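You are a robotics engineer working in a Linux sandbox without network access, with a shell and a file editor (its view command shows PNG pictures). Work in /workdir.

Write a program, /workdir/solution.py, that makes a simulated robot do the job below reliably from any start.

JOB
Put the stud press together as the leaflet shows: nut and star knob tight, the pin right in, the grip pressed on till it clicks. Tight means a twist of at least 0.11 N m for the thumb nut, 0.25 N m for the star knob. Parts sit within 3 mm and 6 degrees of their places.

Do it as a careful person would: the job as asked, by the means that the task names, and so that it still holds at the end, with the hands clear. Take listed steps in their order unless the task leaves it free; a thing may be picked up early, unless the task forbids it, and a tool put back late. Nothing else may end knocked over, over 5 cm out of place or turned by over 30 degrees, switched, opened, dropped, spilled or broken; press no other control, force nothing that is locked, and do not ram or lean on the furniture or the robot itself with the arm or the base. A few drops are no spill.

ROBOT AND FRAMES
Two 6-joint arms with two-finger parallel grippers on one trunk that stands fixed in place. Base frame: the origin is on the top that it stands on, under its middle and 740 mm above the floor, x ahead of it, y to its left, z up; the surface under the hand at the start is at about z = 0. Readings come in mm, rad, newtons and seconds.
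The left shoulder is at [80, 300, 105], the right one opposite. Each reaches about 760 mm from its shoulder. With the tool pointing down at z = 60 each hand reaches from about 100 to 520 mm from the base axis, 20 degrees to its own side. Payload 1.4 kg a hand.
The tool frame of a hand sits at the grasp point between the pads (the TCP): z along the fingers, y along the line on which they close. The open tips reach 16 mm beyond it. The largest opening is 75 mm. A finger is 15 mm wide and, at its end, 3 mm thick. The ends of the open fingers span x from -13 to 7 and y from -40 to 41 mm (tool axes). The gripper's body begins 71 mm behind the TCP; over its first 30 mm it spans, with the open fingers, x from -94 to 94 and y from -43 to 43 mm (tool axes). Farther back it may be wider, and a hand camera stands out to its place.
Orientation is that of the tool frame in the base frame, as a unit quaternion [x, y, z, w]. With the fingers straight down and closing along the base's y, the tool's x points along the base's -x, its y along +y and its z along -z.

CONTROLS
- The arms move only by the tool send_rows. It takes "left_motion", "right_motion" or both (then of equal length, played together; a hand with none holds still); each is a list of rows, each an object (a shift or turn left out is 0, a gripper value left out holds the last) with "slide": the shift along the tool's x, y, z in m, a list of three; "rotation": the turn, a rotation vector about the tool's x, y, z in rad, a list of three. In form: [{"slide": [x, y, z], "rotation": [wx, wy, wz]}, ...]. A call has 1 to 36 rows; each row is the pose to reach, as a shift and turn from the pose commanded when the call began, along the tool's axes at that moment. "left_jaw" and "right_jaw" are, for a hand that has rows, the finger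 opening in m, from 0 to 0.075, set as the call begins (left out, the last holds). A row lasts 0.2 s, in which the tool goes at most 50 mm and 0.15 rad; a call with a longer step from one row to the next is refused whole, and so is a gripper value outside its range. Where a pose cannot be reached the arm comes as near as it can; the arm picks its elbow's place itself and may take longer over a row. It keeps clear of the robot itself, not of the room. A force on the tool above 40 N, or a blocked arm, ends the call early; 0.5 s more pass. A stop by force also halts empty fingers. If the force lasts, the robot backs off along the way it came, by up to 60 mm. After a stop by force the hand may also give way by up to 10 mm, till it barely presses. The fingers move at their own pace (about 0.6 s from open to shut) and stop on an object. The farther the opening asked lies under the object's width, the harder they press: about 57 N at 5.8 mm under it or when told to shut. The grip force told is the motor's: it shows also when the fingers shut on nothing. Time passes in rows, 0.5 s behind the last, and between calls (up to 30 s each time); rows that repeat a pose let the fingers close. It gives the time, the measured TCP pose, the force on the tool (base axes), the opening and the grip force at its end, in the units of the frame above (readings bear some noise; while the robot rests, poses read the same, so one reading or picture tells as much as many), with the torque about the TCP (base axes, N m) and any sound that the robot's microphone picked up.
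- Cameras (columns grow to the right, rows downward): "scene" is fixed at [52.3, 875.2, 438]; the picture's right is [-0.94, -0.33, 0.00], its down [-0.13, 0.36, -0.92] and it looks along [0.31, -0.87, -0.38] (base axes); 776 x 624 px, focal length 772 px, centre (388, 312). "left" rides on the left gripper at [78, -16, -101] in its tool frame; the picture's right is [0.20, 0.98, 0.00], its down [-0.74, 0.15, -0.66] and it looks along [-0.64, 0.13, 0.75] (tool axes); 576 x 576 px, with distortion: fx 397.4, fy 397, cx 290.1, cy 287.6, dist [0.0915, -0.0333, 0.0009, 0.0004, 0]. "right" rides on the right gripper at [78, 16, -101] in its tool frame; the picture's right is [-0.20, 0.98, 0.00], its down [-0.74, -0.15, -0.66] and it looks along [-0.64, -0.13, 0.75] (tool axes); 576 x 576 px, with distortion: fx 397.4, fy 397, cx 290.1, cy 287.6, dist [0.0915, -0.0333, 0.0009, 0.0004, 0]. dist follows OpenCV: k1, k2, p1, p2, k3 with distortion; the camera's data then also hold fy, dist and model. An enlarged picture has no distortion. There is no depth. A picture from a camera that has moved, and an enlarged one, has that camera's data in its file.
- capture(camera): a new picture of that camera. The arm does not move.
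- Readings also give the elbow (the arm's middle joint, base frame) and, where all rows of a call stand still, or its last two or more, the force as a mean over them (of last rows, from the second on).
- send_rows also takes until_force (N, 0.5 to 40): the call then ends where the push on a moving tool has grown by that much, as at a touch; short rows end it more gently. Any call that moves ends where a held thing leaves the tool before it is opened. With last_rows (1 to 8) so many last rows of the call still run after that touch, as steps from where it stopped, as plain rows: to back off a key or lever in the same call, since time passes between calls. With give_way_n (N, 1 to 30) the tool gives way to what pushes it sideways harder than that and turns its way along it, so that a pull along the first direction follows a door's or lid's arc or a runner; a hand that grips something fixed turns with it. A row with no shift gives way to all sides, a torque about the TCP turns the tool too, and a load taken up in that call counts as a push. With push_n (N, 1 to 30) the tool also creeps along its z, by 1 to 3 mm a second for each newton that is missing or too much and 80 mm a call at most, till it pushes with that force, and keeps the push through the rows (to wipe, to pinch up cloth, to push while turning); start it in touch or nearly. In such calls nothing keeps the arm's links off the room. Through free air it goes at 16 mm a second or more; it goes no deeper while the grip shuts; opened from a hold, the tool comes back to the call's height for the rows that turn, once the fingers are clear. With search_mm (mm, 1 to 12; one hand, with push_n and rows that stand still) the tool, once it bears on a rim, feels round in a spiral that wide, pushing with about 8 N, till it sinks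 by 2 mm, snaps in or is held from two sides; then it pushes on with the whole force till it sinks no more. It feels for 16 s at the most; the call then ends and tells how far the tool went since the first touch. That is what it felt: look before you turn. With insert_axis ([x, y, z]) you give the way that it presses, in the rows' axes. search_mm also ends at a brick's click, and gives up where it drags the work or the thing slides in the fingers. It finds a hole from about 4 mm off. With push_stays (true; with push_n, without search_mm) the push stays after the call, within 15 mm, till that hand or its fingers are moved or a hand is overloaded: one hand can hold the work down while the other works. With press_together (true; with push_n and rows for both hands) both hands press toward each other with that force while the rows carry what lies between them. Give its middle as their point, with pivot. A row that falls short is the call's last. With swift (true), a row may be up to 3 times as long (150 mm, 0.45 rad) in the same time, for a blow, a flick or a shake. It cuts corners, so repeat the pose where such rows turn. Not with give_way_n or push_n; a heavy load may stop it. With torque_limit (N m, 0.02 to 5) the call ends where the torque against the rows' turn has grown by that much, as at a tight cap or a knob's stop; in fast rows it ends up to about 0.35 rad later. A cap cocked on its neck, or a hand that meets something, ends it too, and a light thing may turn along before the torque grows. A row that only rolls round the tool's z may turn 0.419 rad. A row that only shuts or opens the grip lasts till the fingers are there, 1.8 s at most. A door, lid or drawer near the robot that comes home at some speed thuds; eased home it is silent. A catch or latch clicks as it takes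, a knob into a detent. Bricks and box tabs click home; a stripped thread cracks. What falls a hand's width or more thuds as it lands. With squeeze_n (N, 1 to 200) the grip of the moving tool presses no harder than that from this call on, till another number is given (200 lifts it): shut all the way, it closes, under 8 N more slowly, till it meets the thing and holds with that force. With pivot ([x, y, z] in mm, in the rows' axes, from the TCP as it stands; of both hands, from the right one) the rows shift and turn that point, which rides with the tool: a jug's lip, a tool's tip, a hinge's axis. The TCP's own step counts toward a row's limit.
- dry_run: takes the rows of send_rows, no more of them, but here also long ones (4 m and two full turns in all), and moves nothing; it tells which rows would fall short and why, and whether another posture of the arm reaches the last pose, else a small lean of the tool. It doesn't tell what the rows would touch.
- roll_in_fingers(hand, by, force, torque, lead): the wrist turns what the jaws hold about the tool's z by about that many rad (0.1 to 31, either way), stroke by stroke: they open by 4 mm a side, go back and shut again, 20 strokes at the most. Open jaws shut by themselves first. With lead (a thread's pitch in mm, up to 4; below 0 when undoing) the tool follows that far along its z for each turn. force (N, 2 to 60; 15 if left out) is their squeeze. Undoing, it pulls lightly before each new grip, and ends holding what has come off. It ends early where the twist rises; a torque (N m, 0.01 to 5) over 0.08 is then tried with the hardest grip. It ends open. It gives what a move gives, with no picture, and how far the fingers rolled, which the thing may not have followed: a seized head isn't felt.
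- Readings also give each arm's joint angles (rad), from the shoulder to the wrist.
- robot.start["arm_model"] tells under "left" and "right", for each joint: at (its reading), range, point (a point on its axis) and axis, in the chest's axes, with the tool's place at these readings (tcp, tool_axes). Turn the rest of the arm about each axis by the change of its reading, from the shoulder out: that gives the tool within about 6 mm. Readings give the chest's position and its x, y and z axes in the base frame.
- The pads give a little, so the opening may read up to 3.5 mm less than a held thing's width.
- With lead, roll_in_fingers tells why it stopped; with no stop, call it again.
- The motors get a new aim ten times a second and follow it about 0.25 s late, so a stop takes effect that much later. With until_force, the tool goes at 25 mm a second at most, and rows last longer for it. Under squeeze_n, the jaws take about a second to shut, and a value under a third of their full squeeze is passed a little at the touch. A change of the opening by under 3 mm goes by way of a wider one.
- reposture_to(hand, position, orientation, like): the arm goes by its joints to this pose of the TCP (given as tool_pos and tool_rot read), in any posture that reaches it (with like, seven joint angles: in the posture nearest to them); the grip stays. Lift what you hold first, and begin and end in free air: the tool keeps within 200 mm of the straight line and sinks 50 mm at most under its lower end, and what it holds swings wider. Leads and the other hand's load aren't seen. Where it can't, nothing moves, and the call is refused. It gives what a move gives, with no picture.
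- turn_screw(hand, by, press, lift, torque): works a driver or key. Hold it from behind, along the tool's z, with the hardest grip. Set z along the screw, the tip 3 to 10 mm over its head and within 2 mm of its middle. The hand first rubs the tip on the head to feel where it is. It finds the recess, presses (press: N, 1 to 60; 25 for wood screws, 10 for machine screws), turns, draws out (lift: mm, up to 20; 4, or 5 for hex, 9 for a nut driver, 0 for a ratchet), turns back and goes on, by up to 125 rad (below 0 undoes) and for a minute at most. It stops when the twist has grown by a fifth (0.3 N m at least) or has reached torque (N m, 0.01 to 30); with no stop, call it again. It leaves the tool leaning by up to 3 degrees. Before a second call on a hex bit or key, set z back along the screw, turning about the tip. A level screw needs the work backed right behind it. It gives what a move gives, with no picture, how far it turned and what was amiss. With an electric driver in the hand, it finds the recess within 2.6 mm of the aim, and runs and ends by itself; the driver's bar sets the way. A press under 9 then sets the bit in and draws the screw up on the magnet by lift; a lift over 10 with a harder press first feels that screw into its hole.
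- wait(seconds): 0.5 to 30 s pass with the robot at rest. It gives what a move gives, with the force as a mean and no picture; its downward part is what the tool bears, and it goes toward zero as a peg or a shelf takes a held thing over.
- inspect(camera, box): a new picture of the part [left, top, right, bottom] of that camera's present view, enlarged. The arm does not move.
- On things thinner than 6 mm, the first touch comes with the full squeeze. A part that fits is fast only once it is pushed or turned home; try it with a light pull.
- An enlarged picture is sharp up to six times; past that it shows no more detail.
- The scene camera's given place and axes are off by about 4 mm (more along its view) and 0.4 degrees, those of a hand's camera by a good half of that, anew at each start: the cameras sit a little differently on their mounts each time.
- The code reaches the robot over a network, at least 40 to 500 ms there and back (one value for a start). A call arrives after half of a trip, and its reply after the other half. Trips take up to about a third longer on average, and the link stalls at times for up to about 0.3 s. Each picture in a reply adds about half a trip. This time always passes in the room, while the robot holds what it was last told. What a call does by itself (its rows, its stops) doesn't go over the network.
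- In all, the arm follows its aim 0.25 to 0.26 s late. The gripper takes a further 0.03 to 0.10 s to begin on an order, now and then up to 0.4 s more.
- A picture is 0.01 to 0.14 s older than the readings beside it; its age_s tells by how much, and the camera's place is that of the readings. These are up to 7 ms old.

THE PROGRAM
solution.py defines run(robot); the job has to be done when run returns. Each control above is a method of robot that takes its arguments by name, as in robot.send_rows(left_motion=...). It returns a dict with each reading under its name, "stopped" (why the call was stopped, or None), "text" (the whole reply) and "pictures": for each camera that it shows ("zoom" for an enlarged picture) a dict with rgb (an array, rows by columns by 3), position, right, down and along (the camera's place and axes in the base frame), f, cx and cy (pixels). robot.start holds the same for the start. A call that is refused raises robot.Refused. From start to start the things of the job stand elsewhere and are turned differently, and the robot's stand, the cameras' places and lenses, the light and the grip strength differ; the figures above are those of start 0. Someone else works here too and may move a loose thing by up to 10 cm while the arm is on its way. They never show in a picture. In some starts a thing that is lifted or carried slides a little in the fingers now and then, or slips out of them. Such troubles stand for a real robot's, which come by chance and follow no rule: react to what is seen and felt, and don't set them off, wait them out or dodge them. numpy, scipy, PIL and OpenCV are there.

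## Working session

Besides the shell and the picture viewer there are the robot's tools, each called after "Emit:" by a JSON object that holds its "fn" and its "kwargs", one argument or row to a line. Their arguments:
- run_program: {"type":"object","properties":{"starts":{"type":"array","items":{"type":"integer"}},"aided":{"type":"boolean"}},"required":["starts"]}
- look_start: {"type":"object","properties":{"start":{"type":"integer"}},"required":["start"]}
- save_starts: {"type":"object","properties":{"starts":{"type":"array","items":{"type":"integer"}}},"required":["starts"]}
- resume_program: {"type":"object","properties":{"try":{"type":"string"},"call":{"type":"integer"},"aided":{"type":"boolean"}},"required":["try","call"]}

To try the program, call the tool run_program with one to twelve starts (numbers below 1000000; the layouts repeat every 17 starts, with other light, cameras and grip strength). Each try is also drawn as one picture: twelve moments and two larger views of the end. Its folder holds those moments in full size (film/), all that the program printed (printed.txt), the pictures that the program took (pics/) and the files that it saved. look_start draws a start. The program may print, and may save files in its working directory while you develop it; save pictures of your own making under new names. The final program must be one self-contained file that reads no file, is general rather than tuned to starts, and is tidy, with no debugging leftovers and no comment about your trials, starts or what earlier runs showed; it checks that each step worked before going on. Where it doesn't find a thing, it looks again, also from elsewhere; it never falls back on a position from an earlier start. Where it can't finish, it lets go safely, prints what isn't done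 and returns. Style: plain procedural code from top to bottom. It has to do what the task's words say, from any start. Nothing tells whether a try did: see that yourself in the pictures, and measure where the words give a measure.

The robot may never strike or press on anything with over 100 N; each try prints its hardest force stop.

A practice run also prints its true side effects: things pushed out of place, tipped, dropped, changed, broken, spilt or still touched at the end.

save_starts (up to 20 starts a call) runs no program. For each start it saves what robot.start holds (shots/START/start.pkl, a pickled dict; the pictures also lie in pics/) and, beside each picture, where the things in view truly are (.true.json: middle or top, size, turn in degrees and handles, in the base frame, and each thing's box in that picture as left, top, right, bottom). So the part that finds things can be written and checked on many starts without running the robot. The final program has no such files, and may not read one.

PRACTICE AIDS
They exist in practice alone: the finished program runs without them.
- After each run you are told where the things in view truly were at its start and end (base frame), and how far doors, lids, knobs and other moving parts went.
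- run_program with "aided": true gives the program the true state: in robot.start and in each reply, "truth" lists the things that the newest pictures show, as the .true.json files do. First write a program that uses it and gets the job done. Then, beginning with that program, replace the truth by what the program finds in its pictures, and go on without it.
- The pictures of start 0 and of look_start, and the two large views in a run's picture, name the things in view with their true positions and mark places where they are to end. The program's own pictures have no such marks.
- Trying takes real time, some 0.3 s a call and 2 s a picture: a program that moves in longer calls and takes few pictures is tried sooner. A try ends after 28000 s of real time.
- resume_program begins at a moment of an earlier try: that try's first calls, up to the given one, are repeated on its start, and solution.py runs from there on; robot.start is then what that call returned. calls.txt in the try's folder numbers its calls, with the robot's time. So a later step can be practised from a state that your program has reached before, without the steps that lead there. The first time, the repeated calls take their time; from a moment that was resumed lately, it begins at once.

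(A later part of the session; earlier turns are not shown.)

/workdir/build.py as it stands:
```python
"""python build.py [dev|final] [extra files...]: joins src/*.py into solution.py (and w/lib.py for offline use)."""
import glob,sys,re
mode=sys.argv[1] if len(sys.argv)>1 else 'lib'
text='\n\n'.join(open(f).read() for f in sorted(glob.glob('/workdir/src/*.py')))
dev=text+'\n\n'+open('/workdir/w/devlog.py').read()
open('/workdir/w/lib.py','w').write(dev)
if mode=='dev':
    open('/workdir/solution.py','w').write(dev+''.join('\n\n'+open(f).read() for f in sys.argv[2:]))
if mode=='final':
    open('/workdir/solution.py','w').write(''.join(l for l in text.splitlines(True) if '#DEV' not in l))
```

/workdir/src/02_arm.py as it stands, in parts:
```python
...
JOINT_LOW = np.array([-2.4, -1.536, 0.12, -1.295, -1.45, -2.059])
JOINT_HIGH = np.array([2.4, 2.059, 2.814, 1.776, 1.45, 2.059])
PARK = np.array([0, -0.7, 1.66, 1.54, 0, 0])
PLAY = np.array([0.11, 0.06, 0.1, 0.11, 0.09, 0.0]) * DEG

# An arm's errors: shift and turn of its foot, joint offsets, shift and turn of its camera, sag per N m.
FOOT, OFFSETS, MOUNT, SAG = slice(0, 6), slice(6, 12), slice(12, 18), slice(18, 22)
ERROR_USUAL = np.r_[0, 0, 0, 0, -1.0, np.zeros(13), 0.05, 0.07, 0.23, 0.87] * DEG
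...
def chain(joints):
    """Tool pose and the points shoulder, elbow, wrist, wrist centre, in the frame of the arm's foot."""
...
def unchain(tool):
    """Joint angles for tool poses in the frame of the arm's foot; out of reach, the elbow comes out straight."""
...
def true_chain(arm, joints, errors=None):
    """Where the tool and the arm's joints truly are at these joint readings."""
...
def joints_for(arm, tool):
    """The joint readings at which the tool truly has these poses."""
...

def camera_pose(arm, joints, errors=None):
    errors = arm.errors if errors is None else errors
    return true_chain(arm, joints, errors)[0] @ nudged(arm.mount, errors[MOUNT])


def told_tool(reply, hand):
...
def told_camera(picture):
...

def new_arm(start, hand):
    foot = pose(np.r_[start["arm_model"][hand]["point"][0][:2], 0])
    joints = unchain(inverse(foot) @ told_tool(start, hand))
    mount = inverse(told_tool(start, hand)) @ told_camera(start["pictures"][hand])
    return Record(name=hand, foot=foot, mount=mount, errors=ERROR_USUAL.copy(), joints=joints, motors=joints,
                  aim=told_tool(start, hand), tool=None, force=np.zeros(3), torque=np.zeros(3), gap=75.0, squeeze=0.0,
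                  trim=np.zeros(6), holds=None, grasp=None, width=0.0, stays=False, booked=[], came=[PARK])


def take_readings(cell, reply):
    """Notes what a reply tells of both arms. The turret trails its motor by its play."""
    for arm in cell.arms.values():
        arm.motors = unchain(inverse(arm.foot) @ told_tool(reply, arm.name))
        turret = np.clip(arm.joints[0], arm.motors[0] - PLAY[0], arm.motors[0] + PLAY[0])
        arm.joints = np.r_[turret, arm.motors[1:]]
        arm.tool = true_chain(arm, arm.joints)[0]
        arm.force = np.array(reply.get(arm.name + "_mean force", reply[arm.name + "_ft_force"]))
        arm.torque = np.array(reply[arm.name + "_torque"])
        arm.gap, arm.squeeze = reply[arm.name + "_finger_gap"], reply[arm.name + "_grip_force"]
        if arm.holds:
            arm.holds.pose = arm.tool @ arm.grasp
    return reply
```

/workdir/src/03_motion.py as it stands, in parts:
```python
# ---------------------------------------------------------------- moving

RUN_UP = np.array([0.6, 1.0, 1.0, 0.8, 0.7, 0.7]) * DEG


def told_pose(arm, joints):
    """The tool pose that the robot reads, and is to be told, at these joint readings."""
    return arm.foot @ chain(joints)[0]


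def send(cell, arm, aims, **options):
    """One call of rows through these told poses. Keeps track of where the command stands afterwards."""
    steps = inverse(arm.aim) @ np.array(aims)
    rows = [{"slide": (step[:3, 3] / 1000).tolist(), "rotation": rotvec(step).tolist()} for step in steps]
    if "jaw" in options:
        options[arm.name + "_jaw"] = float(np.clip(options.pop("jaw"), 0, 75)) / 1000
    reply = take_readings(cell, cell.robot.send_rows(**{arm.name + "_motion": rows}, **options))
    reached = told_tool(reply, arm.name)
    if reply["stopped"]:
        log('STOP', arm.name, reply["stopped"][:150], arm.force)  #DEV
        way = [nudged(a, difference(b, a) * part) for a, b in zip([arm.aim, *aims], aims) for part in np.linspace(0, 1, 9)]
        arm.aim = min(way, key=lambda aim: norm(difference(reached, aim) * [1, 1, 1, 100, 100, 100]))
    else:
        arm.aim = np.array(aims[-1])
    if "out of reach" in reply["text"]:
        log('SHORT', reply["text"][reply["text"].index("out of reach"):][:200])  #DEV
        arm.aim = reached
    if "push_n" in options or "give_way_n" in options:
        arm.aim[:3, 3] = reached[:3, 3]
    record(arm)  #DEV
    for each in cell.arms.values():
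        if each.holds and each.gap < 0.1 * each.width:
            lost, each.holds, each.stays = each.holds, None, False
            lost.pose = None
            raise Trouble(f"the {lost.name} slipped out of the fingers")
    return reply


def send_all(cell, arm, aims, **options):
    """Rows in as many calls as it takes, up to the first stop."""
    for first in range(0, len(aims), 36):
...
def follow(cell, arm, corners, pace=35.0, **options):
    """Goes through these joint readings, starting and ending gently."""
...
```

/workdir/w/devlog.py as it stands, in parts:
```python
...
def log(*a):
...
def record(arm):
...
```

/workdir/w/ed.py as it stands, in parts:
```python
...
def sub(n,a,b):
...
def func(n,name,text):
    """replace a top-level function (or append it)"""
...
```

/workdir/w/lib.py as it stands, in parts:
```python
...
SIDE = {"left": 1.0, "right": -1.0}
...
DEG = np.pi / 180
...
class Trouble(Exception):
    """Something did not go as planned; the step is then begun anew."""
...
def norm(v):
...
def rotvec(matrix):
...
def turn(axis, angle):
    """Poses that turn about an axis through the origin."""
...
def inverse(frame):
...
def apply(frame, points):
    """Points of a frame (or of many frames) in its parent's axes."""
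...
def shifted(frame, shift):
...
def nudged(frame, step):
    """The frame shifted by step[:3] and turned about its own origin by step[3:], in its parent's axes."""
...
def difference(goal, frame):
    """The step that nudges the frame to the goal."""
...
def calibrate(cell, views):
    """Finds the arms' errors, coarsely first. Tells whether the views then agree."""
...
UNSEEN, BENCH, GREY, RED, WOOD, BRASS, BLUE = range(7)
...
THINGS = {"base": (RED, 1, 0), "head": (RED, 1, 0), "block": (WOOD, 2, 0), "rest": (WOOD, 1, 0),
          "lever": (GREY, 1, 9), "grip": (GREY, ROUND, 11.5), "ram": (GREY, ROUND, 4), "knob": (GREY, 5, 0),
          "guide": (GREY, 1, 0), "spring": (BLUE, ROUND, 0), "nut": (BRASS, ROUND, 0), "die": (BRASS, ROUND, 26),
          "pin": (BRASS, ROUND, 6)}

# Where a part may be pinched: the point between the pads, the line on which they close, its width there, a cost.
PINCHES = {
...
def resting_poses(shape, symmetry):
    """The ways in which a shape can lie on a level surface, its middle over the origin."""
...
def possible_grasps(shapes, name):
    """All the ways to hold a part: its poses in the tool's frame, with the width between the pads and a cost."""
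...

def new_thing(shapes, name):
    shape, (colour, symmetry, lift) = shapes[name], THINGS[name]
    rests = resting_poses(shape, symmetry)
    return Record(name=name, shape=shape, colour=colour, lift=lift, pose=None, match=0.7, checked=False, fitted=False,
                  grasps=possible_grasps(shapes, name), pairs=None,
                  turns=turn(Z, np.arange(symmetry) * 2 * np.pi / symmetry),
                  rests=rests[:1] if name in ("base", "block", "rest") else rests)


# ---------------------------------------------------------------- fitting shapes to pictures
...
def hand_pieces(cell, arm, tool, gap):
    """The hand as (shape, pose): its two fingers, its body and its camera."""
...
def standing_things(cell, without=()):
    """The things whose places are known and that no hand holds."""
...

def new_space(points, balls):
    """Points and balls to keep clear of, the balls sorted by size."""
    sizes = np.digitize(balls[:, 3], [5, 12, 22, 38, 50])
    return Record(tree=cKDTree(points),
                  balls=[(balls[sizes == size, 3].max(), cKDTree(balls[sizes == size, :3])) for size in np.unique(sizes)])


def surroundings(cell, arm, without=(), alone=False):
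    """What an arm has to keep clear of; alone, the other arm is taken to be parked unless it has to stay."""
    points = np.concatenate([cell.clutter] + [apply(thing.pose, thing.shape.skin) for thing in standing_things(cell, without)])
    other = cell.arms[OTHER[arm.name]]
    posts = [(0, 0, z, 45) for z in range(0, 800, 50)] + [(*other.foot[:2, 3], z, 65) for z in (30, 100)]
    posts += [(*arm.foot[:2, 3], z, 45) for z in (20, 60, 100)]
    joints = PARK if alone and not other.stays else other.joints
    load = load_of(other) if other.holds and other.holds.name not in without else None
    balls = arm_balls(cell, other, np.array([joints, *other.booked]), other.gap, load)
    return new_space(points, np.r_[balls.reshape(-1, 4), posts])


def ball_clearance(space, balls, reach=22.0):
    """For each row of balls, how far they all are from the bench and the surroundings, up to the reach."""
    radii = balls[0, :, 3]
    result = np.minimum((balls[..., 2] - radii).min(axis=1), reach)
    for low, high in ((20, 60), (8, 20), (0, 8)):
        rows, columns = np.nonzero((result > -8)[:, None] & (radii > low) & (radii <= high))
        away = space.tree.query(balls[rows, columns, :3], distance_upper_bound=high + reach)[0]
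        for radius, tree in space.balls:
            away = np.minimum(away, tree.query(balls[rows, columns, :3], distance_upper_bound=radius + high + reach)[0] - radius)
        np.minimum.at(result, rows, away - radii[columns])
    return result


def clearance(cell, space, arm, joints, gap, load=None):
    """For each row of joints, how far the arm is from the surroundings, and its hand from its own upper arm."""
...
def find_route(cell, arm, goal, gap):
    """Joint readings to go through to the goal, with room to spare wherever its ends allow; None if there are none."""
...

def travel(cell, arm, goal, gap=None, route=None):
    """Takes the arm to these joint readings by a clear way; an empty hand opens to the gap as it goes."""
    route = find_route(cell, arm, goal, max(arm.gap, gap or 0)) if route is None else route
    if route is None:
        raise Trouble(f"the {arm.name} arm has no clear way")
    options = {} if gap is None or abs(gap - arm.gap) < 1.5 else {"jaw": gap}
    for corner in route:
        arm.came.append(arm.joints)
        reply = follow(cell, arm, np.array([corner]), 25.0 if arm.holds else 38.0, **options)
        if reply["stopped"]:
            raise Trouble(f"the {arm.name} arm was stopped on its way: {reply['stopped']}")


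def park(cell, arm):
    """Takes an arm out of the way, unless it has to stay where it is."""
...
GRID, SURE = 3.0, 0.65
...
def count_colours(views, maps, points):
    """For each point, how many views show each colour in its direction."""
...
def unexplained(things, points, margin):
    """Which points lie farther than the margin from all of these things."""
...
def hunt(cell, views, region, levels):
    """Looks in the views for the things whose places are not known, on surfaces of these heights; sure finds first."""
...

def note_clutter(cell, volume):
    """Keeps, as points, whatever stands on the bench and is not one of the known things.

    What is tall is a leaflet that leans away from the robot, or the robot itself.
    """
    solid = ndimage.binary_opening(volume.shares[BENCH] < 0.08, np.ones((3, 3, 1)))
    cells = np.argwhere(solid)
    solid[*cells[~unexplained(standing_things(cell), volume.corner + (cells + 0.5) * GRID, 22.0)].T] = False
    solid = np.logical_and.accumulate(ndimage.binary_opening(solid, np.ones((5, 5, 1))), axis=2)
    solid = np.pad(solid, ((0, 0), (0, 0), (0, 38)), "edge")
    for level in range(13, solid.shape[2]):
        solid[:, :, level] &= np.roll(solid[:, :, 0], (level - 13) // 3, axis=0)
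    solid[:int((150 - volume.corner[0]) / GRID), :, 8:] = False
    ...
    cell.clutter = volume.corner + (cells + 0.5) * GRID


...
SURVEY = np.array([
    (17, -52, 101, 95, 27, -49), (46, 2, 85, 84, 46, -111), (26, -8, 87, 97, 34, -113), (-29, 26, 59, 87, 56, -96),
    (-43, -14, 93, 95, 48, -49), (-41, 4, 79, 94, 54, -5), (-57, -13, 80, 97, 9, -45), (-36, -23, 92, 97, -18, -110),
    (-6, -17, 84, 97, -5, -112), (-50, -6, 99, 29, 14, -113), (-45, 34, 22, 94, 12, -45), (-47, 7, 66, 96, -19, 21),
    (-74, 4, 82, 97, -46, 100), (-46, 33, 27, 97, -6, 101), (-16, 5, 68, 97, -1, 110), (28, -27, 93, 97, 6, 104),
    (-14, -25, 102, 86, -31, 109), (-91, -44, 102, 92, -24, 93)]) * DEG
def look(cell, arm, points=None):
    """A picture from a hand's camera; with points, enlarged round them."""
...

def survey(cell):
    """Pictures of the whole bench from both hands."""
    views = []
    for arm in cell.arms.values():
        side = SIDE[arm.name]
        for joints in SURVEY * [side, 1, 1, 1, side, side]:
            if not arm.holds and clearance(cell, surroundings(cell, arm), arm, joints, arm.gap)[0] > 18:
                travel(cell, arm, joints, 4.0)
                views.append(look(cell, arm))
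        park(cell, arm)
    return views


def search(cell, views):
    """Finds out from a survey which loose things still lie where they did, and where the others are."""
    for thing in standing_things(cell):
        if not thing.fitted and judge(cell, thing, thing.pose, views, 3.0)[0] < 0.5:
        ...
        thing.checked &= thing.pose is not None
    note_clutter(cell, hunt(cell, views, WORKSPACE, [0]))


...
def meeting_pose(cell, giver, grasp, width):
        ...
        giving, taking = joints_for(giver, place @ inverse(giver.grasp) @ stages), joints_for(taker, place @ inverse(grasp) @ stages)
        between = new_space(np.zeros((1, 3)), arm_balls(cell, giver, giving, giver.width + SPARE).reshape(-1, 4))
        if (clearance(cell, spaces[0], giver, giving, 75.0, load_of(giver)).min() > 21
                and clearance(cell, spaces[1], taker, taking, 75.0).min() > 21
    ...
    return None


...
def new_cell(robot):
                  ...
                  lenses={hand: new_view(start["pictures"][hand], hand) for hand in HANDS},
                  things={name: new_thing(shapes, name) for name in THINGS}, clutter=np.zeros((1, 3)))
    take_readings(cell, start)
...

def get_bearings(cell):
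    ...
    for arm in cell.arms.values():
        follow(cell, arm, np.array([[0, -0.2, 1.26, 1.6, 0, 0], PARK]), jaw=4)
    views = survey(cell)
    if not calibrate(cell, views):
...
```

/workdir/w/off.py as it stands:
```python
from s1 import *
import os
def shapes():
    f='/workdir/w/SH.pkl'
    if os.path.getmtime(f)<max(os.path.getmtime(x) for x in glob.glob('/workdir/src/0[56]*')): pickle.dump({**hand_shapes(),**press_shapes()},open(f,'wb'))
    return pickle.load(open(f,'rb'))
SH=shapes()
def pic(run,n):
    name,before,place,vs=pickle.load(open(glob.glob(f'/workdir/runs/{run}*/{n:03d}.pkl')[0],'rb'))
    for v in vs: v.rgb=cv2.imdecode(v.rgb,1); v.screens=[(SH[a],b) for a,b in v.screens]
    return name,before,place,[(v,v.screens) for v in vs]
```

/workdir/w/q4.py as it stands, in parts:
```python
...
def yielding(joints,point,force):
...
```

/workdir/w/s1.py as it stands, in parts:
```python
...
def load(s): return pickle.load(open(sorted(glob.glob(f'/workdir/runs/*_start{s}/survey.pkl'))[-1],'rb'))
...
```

```bash
cd /workdir/w && cp -r ../src ../w/src_bak1 && cat > e1.py <<'E'
from ed import *
# ---- arm
sub(2,'''PLAY = np.array([0.11, 0.06, 0.1, 0.11, 0.09, 0.0]) * DEG
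''','''PLAY = np.array([0.11, 0.06, 0.1, 0.11, 0.09, 0.0]) * DEG
STIFFNESS = np.array([75, 75, 75, 9.7, 10, 9.7])
''')
sub(2,'''def camera_pose(''','''def yielding(joints, point, force):
    """How far the soft joints trail their command while the hand exerts a force at a point of the tool's frame."""
    places = apply(chain(joints[..., None, :] + 1e-3 * np.eye(7, 6, -1))[0], point)
    return (places[..., 1:, :] - places[..., :1, :]) @ force / STIFFNESS


def camera_pose(''')
func(2,'new_arm','''
def new_arm(start, hand):
    """An arm: aim is the pose that it was last told, meant the joint readings that this was to bring about."""
    foot = pose(np.r_[start["arm_model"][hand]["point"][0][:2], 0])
    joints = unchain(inverse(foot) @ told_tool(start, hand))
    mount = inverse(told_tool(start, hand)) @ told_camera(start["pictures"][hand])
    return Record(name=hand, foot=foot, mount=mount, errors=ERROR_USUAL.copy(), joints=joints, motors=joints,
                  aim=told_tool(start, hand), meant=joints, trim=np.zeros(6), run_up=None,
                  tool=None, force=np.zeros(3), torque=np.zeros(3), gap=75.0,
                  holds=None, grasp=None, width=0.0, stays=False, booked=[], came=[PARK])
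''')
sub(2,'''        arm.gap, arm.squeeze = reply[arm.name + "_finger_gap"], reply[arm.name + "_grip_force"]
''','''        arm.gap = reply[arm.name + "_finger_gap"]
        arm.squeeze = reply[arm.name + "_grip_force"]  #DEV
''')
open('/workdir/src/03_motion.py','w').write('''# ---------------------------------------------------------------- moving

RUN_UP = np.array([0.6, 1.0, 1.0, 0.8, 0.7, 0.7]) * DEG


def told_pose(arm, joints):
    """The tool pose that the robot reads, and is to be told, at these joint readings."""
    return arm.foot @ chain(joints)[0]


def send(cell, arm, aims, jaw=None, **options):
    """Rows through these told poses, in as many calls as it takes. A stop or a lost part is trouble."""
    if jaw is not None:
        options[arm.name + "_jaw"] = float(np.clip(jaw, 0, 75)) / 1000
    for first in range(0, len(aims), 36):
        steps = inverse(arm.aim) @ np.array(aims[first:first + 36])
        rows = [{"slide": (step[:3, 3] / 1000).tolist(), "rotation": rotvec(step).tolist()} for step in steps]
        reply = take_readings(cell, cell.robot.send_rows(**{arm.name + "_motion": rows}, **options))
        arm.aim = np.array(aims[first + len(rows) - 1])
        cell.clicked |= "click" in reply["text"]
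        if reply["stopped"] or "out of reach" in reply["text"]:
            log('STOP', arm.name, reply["stopped"], arm.force, reply["text"][-200:])  #DEV
            arm.aim, arm.meant, arm.trim = told_tool(reply, arm.name), arm.joints, np.zeros(6)
        record(arm)  #DEV
        for each in cell.arms.values():
            if each.holds and each.gap < 0.1 * each.width:
                lost, each.holds, each.stays = each.holds, None, False
                lost.pose = None
                raise Trouble(f"the {lost.name} slipped out of the fingers")
        if reply["stopped"] or "leant on" in reply["text"]:
            raise Trouble(f"the {arm.name} arm met something: {reply['stopped']}")


def line(start, goal, pace):
    """Poses along the straight way, so many mm a row at the most."""
    step = difference(goal, start)
    count = int(max(norm(step[:3]) / pace, norm(step[3:]) / min(0.12, pace / 60))) + 1
    return nudged(start, np.outer(np.arange(1, count + 1) / count, step))


def trace(cell, arm, joints, push=np.zeros(3), **options):
    """Goes through these joint readings, a row each, bearing the load and pushing with it or with the fingertips."""
    lead = arm.trim + yielding(joints, arm.grasp[:3, 3] if arm.holds else 12 * Z, push)
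    if arm.holds:
        lead += yielding(joints, apply(arm.grasp, arm.holds.shape.middle), arm.holds.weight * Z)
    aims, arm.meant = told_pose(arm, np.clip(joints + lead, JOINT_LOW, JOINT_HIGH)), joints[-1]
    send(cell, arm, [*line(arm.aim, aims[0], 6.0), *aims[1:], aims[-1], aims[-1]], **options)


def recentre(arm):
    """In free air an empty hand's command lies where the tool is read to be; mends the bookkeeping where it has drifted."""
    off = difference(told_pose(arm, arm.motors), arm.aim)
    share = np.repeat([1 if norm(off[:3]) > 4 else 0.2, 1 if norm(off[3:]) > 1.5 * DEG else 0.15], 3)
    arm.aim = nudged(arm.aim, off * share)


def swing(cell, arm, goal, **options):
    """Takes all joints to these readings together, starting and ending gently."""
    joints, arm.trim = np.linspace(arm.joints, goal, 400), np.zeros(6)
    way = told_pose(arm, joints)
    strides, pace = inverse(way[:-1]) @ way[1:], 25.0 if arm.holds else 38.0
    effort = np.r_[0, np.cumsum(np.maximum(norm(strides[:, :3, 3]) / pace, norm(rotvec(strides)) / 0.12))]
    count = int(effort[-1]) + 3
    speed = np.minimum(1, np.minimum(np.arange(1, count + 1), np.arange(count, 0, -1)) / 3)
    marks = np.searchsorted(effort, np.cumsum(speed)[:-1] / speed.sum() * effort[-1])
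    trace(cell, arm, joints[[*marks, -1, -1]], **options)
    if not arm.holds and norm(arm.force) < 6:
        recentre(arm)


def slide(cell, arm, goal, pace=6.0, **options):
    """Goes straight to a true tool pose."""
    trace(cell, arm, joints_for(arm, line(true_chain(arm, arm.meant)[0], goal, pace)), **options)


def run_up(arm, goal, way):
    """Rows of joint offsets that come in along the way with every joint in motion, so that friction and play repeat."""
    here = joints_for(arm, goal)
    rate = joints_for(arm, shifted(goal, way)) - here
    extra = np.sign(rate) * np.maximum(RUN_UP - abs(10 * rate), 0)
    dip = max(((goal - true_chain(arm, here + extra)[0]) @ arm.grasp)[:3, 3] @ way, 0)
    far = rate * (10 + dip)
    return np.array([far, far, far + extra, far + extra, *np.outer([10, 7.5, 5, 2.5, 0], rate)])


def settle(cell, arm, goal, within, tries=4):
    """Goes to a true tool pose in free air, and takes out what the soft joints leave at the TCP or a held part's tip."""
    tip = arm.grasp if arm.holds else np.eye(4)
    for _ in range(tries):
        slide(cell, arm, goal)
        miss = difference(goal @ tip, arm.tool @ tip)
        log('    settle', miss[:3], miss[3:] / DEG)  #DEV
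        if norm(miss[:3]) < within and norm(miss[3:]) < (0.5 + within) * DEG:
            break
        correct(arm, goal, 0.8)


def correct(arm, goal, share):
    """Lets the command lead by a share of what the tool misses a pose by. Friction alone never calls for much."""
    arm.trim = arm.trim + share * (joints_for(arm, goal) - arm.joints)
    if np.any(abs(arm.trim) > [0.04, 0.05, 0.05, 0.12, 0.12, 0.12]):
        arm.trim = np.zeros(6)
        raise Trouble(f"something is in the {arm.name} hand's way")


def jaws(cell, arm, opening, squeeze=200.0):
    """Sets the fingers and waits till they are there."""
    send(cell, arm, [arm.aim] * (6 if opening == 0 else 3), opening, squeeze_n=float(squeeze))
''')
sub(6,'''# Where a part may be pinched''','''WEIGHTS = {"head": 4.7, "lever": 1.7, "ram": 1.0, "guide": 0.6, "spring": 0.05}

# Where a part may be pinched''')
func(6,'new_thing','''
def new_thing(shapes, name):
    shape, (colour, symmetry, lift) = shapes[name], THINGS[name]
    rests = resting_poses(shape, symmetry)
    return Record(name=name, shape=shape, colour=colour, lift=lift, weight=WEIGHTS.get(name, 0.3),
                  turns=turn(Z, np.arange(symmetry) * 2 * np.pi / symmetry), grasps=possible_grasps(shapes, name),
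                  rests=rests[:1] if name in ("base", "block", "rest") else rests, pairs=None,
                  pose=None, spin=np.eye(4), match=0.7, checked=False, fitted=False)
''')
# ---- walls
func(8,'new_space','''
def new_space(points, balls, walls):
    """Points, balls and the planes of walls to keep clear of, the balls sorted by size."""
    sizes = np.digitize(balls[:, 3], [5, 12, 22, 38, 50])
    return Record(tree=cKDTree(points), planes=np.r_[[(0, 0, -1, 0)], walls],
                  balls=[(balls[sizes == size, 3].max(), cKDTree(balls[sizes == size, :3])) for size in np.unique(sizes)])
''')
sub(8,'np.r_[balls.reshape(-1, 4), posts])','np.r_[balls.reshape(-1, 4), posts], cell.walls)')
sub(8,'''    result = np.minimum((balls[..., 2] - radii).min(axis=1), reach)
''','''    result = np.full(len(balls), reach)
    for plane in space.planes:
        result = np.minimum(result, -(balls[..., :3] @ plane[:3] + plane[3] + radii).max(axis=1))
''')
func(8,'travel','''
def travel(cell, arm, goal, gap=None, route=None):
    """Takes the arm to these joint readings by a clear way; an empty hand opens to the gap as it goes."""
    route = find_route(cell, arm, goal, max(arm.gap, gap or 0)) if route is None else route
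    if route is None:
        raise Trouble(f"the {arm.name} arm has no clear way")
    for corner in route:
        arm.came.append(arm.joints)
        swing(cell, arm, corner, jaw=None if gap is None or abs(gap - arm.gap) < 1.5 else gap)
''')
sub(11,'.reshape(-1, 4))\n        if (clearance','.reshape(-1, 4), cell.walls)\n        if (clearance')
func(9,'note_clutter','''
def note_clutter(cell, views, volume):
    """Notes the walls round the bench and, as points, whatever stands on it and is not one of the known things.

    What is bulky is a leaflet on its stand, which leans away from the robot.
    """
    ground = np.stack(np.meshgrid(np.arange(-60, 800, 6), np.arange(-720, 720, 6), [1], indexing="ij"), axis=-1)[:, :, 0]
    bench = count_colours(views, [view.colours for view in views], ground.reshape(-1, 3))[:, BENCH].reshape(ground.shape[:2])
    patches = ndimage.label(ndimage.binary_opening(bench > 1, np.ones((5, 5))))[0]
    free = ground[patches == 1 + np.bincount(patches.ravel())[1:].argmax()]
    cell.walls = np.array([(*way, -np.max(free @ way)) for way in (X, Y, -Y)])

    unknown = unexplained(standing_things(cell), ground.reshape(-1, 3), 10.0).reshape(bench.shape)
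    bulky = ndimage.binary_opening((bench == 0) & unknown & (ground[..., 0] > 300), np.ones((19, 19)))
    stands = np.dstack([bulky & np.roll(bulky, int(0.45 * level), axis=0) for level in range(47)])
    stands = np.argwhere(stands & ~ndimage.binary_erosion(stands)) * 6.0 + ground[0, 0]

    solid = ndimage.binary_opening(volume.shares[BENCH] < 0.08, np.ones((3, 3, 1)))
    cells = np.argwhere(solid)
    solid[*cells[~unexplained(standing_things(cell), volume.corner + (cells + 0.5) * GRID, 22.0)].T] = False
    solid = np.logical_and.accumulate(ndimage.binary_opening(solid, np.ones((5, 5, 1))), axis=2)
    solid[:int((150 - volume.corner[0]) / GRID), :, 8:] = False
    cells = np.argwhere(solid & ~ndimage.binary_erosion(solid, border_value=1))[::2]
    points = np.r_[stands, volume.corner + (cells + 0.5) * GRID, np.zeros((1, 3))]
    cell.clutter = points[(points @ cell.walls[:, :3].T + cell.walls[:, 3] < 0).all(axis=1)]
''')
sub(10,'note_clutter(cell, hunt(','note_clutter(cell, views, hunt(')
func(10,'survey','''
def survey(cell):
    """Pictures of the whole bench from the free hands. Where there is no room, the arm is turned less far."""
    views = []
    for arm in cell.arms.values():
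        park(cell, arm)
    for arm in [arm for arm in cell.arms.values() if not arm.holds]:
        side, space = SIDE[arm.name], surroundings(cell, arm)
        for posture in SURVEY:
            choices = posture * [(side * share, 1, 1, 1, side, side) for share in np.linspace(1, 0.3, 15)]
            for joints in choices[clearance(cell, space, arm, choices, arm.gap) > 18][:1]:
                travel(cell, arm, joints, 4.0)
                views.append(look(cell, arm))
        park(cell, arm)
    return views
''')
sub(14,'clutter=np.zeros((1, 3)))','''clutter=np.zeros((1, 3)),
                  walls=np.array([(0, -1, 0, -500.0)]), reserved=[], clicked=False)''')
sub(14,'''        follow(cell, arm, np.array([[0, -0.2, 1.26, 1.6, 0, 0], PARK]), jaw=4)
''','''        swing(cell, arm, np.array([0, -0.2, 1.26, 1.6, 0, 0]), jaw=4)
        swing(cell, arm, PARK)
''')
E
python3 e1.py && cd .. && python3 build.py && cd w && cat p2.py | head -40; cat > mk.py <<'E'
"""rebuild cell{s}.pkl from the latest survey of a start with the present code"""
from off import *
import copy
def things():
    f='/workdir/w/TH.pkl'
    if not os.path.exists(f) or os.path.getmtime(f)<max(os.path.getmtime(x) for x in glob.glob('/workdir/src/0[56]*')): pickle.dump((SH,{n:new_thing(SH,n) for n in THINGS}),open(f,'wb'))
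    return pickle.load(open(f,'rb'))
def fresh(cell):
    sh,th=things(); cell.shapes=sh
    for n,t in th.items():
        o=getattr(cell,'things',{}).get(n)
        if o is not None: t.pose,t.fitted,t.checked=o.pose,getattr(o,'fitted',False),getattr(o,'checked',False)
    cell.things=th
    for k,v in dict(clutter=np.zeros((1,3)),walls=np.array([(0,-1,0,-500.)]),reserved=[],clicked=False).items():
        if not hasattr(cell,k): setattr(cell,k,v)
    for a in cell.arms.values():
        for k,v in dict(meant=a.joints,trim=np.zeros(6),run_up=None,holds=None,grasp=None,width=0.,stays=False,booked=[],came=[PARK]).items():
            if not hasattr(a,k): setattr(a,k,v)
        if a.holds: a.holds=th[a.holds.name]
    return cell
def surveyed(s):
    cell,views,_,_=load(s); fresh(cell)
    for t in cell.things.values(): t.pose=None
    if '006_' in sorted(glob.glob(f'/workdir/runs/*_start{s}/survey.pkl'))[-1]: calibrate(cell,views)
    for v in views:
        arm=cell.arms[v.camera]; v.screens=hand_pieces(cell,arm,true_chain(arm,v.joints)[0],v.gap)[:3]; v.colours=None; v.shades=None
    for a in cell.arms.values(): a.joints=a.motors=a.meant=PARK.copy(); a.tool=true_chain(a,PARK)[0]
    return cell,views
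def getcell(s): return fresh(pickle.load(open(f'/workdir/w/cell{s}.pkl','rb')))
if __name__=='__main__':
    for s in map(int,sys.argv[1:]):
        cell,views=surveyed(s); search(cell,views)
        print('LAYOUT',s,'missing',[n for n,t in cell.things.items() if t.pose is None],cell.walls[:,3],len(cell.clutter))
        pickle.dump(cell,open(f'cell{s}.pkl','wb'))
E
(python3 mk.py 0 2 3 4 13 > mk1.log 2>&1 & python3 mk.py 6 7 8 10 12 > mk2.log 2>&1; wait); grep -h -A8 -e Traceback mk?.log; grep -h LAYOUT mk?.log
```

```text
import os; os.environ['OPENBLAS_NUM_THREADS']='1'
from s1 import *
for s in map(int,sys.argv[1:]):
    cell=pickle.load(open(f'cell{s}.pkl','rb')); print('layout',s)
    for a in cell.arms.values(): a.__dict__.update(trim=np.zeros(6),width=0,stays=False,booked=[])
    for n in STEPS:
        t=cell.things[n]; t.pairs=None; t0=time.time()
        if n=='spring' and t.pose[2,2]<0: t.pose=t.pose@pose([0,0,26])@turn(X,np.pi)
        plan=make_plan(cell,t,0); out=[]
        for _ in range(9):
            arm=holder_of(cell,t)
            for count in (24,90,None):
                cost,move,args=best_carry(cell,arm,plan) if arm else best_pick(cell,t,plan)
                if count is None or cost<(np.inf if len(plan.places) else 11 if plan.long else 7): break
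                plan=make_plan(cell,t,count)
            a=args[0]; out.append(f'{a.name[0]}:{move and move.__name__} {cost:.1f}')
            if not np.isfinite(cost): break
            if move is None: out.append(f'w{a.width:.0f} z{args[1][:3,2].round(1)} x{args[1][:3,0].round(1)}'); break
            if move is pick_up: a.holds,a.grasp,a.width=t,inverse(args[2])@t.pose,args[3]
            if move is put_down: t.pose=args[1]@a.grasp; a.holds=None
            if move is hand_over: b=cell.arms[OTHER[a.name]]; a.holds=None; b.holds,b.grasp,b.width=t,args[2],args[3]
        print(' ',n,*out,len(plan.places),f'{time.time()-t0:.0f}s'); t.pose=seat_of(cell,t)[0]
        if n=='lever' and np.isfinite(cost): a.stays=True; a.joints=joints_for(a,args[1])
        else:
            for a in cell.arms.values(): a.holds=None; a.stays=False
LAYOUT 0 missing [] [-726. -714. -540.] 18333
LAYOUT 2 missing [] [-732. -714. -636.] 25598
LAYOUT 3 missing [] [-690. -714. -720.] 31920
LAYOUT 4 missing [] [-678. -714. -582.] 25339
LAYOUT 13 missing [] [-642. -714. -678.] 29588
LAYOUT 6 missing [] [-636. -714. -690.] 30892
LAYOUT 7 missing [] [-732. -714. -684.] 28530
LAYOUT 8 missing [] [-684. -714. -534.] 19916
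LAYOUT 10 missing [] [-690. -714. -684.] 31177
LAYOUT 12 missing [] [-738. -714. -720.] 27975
```

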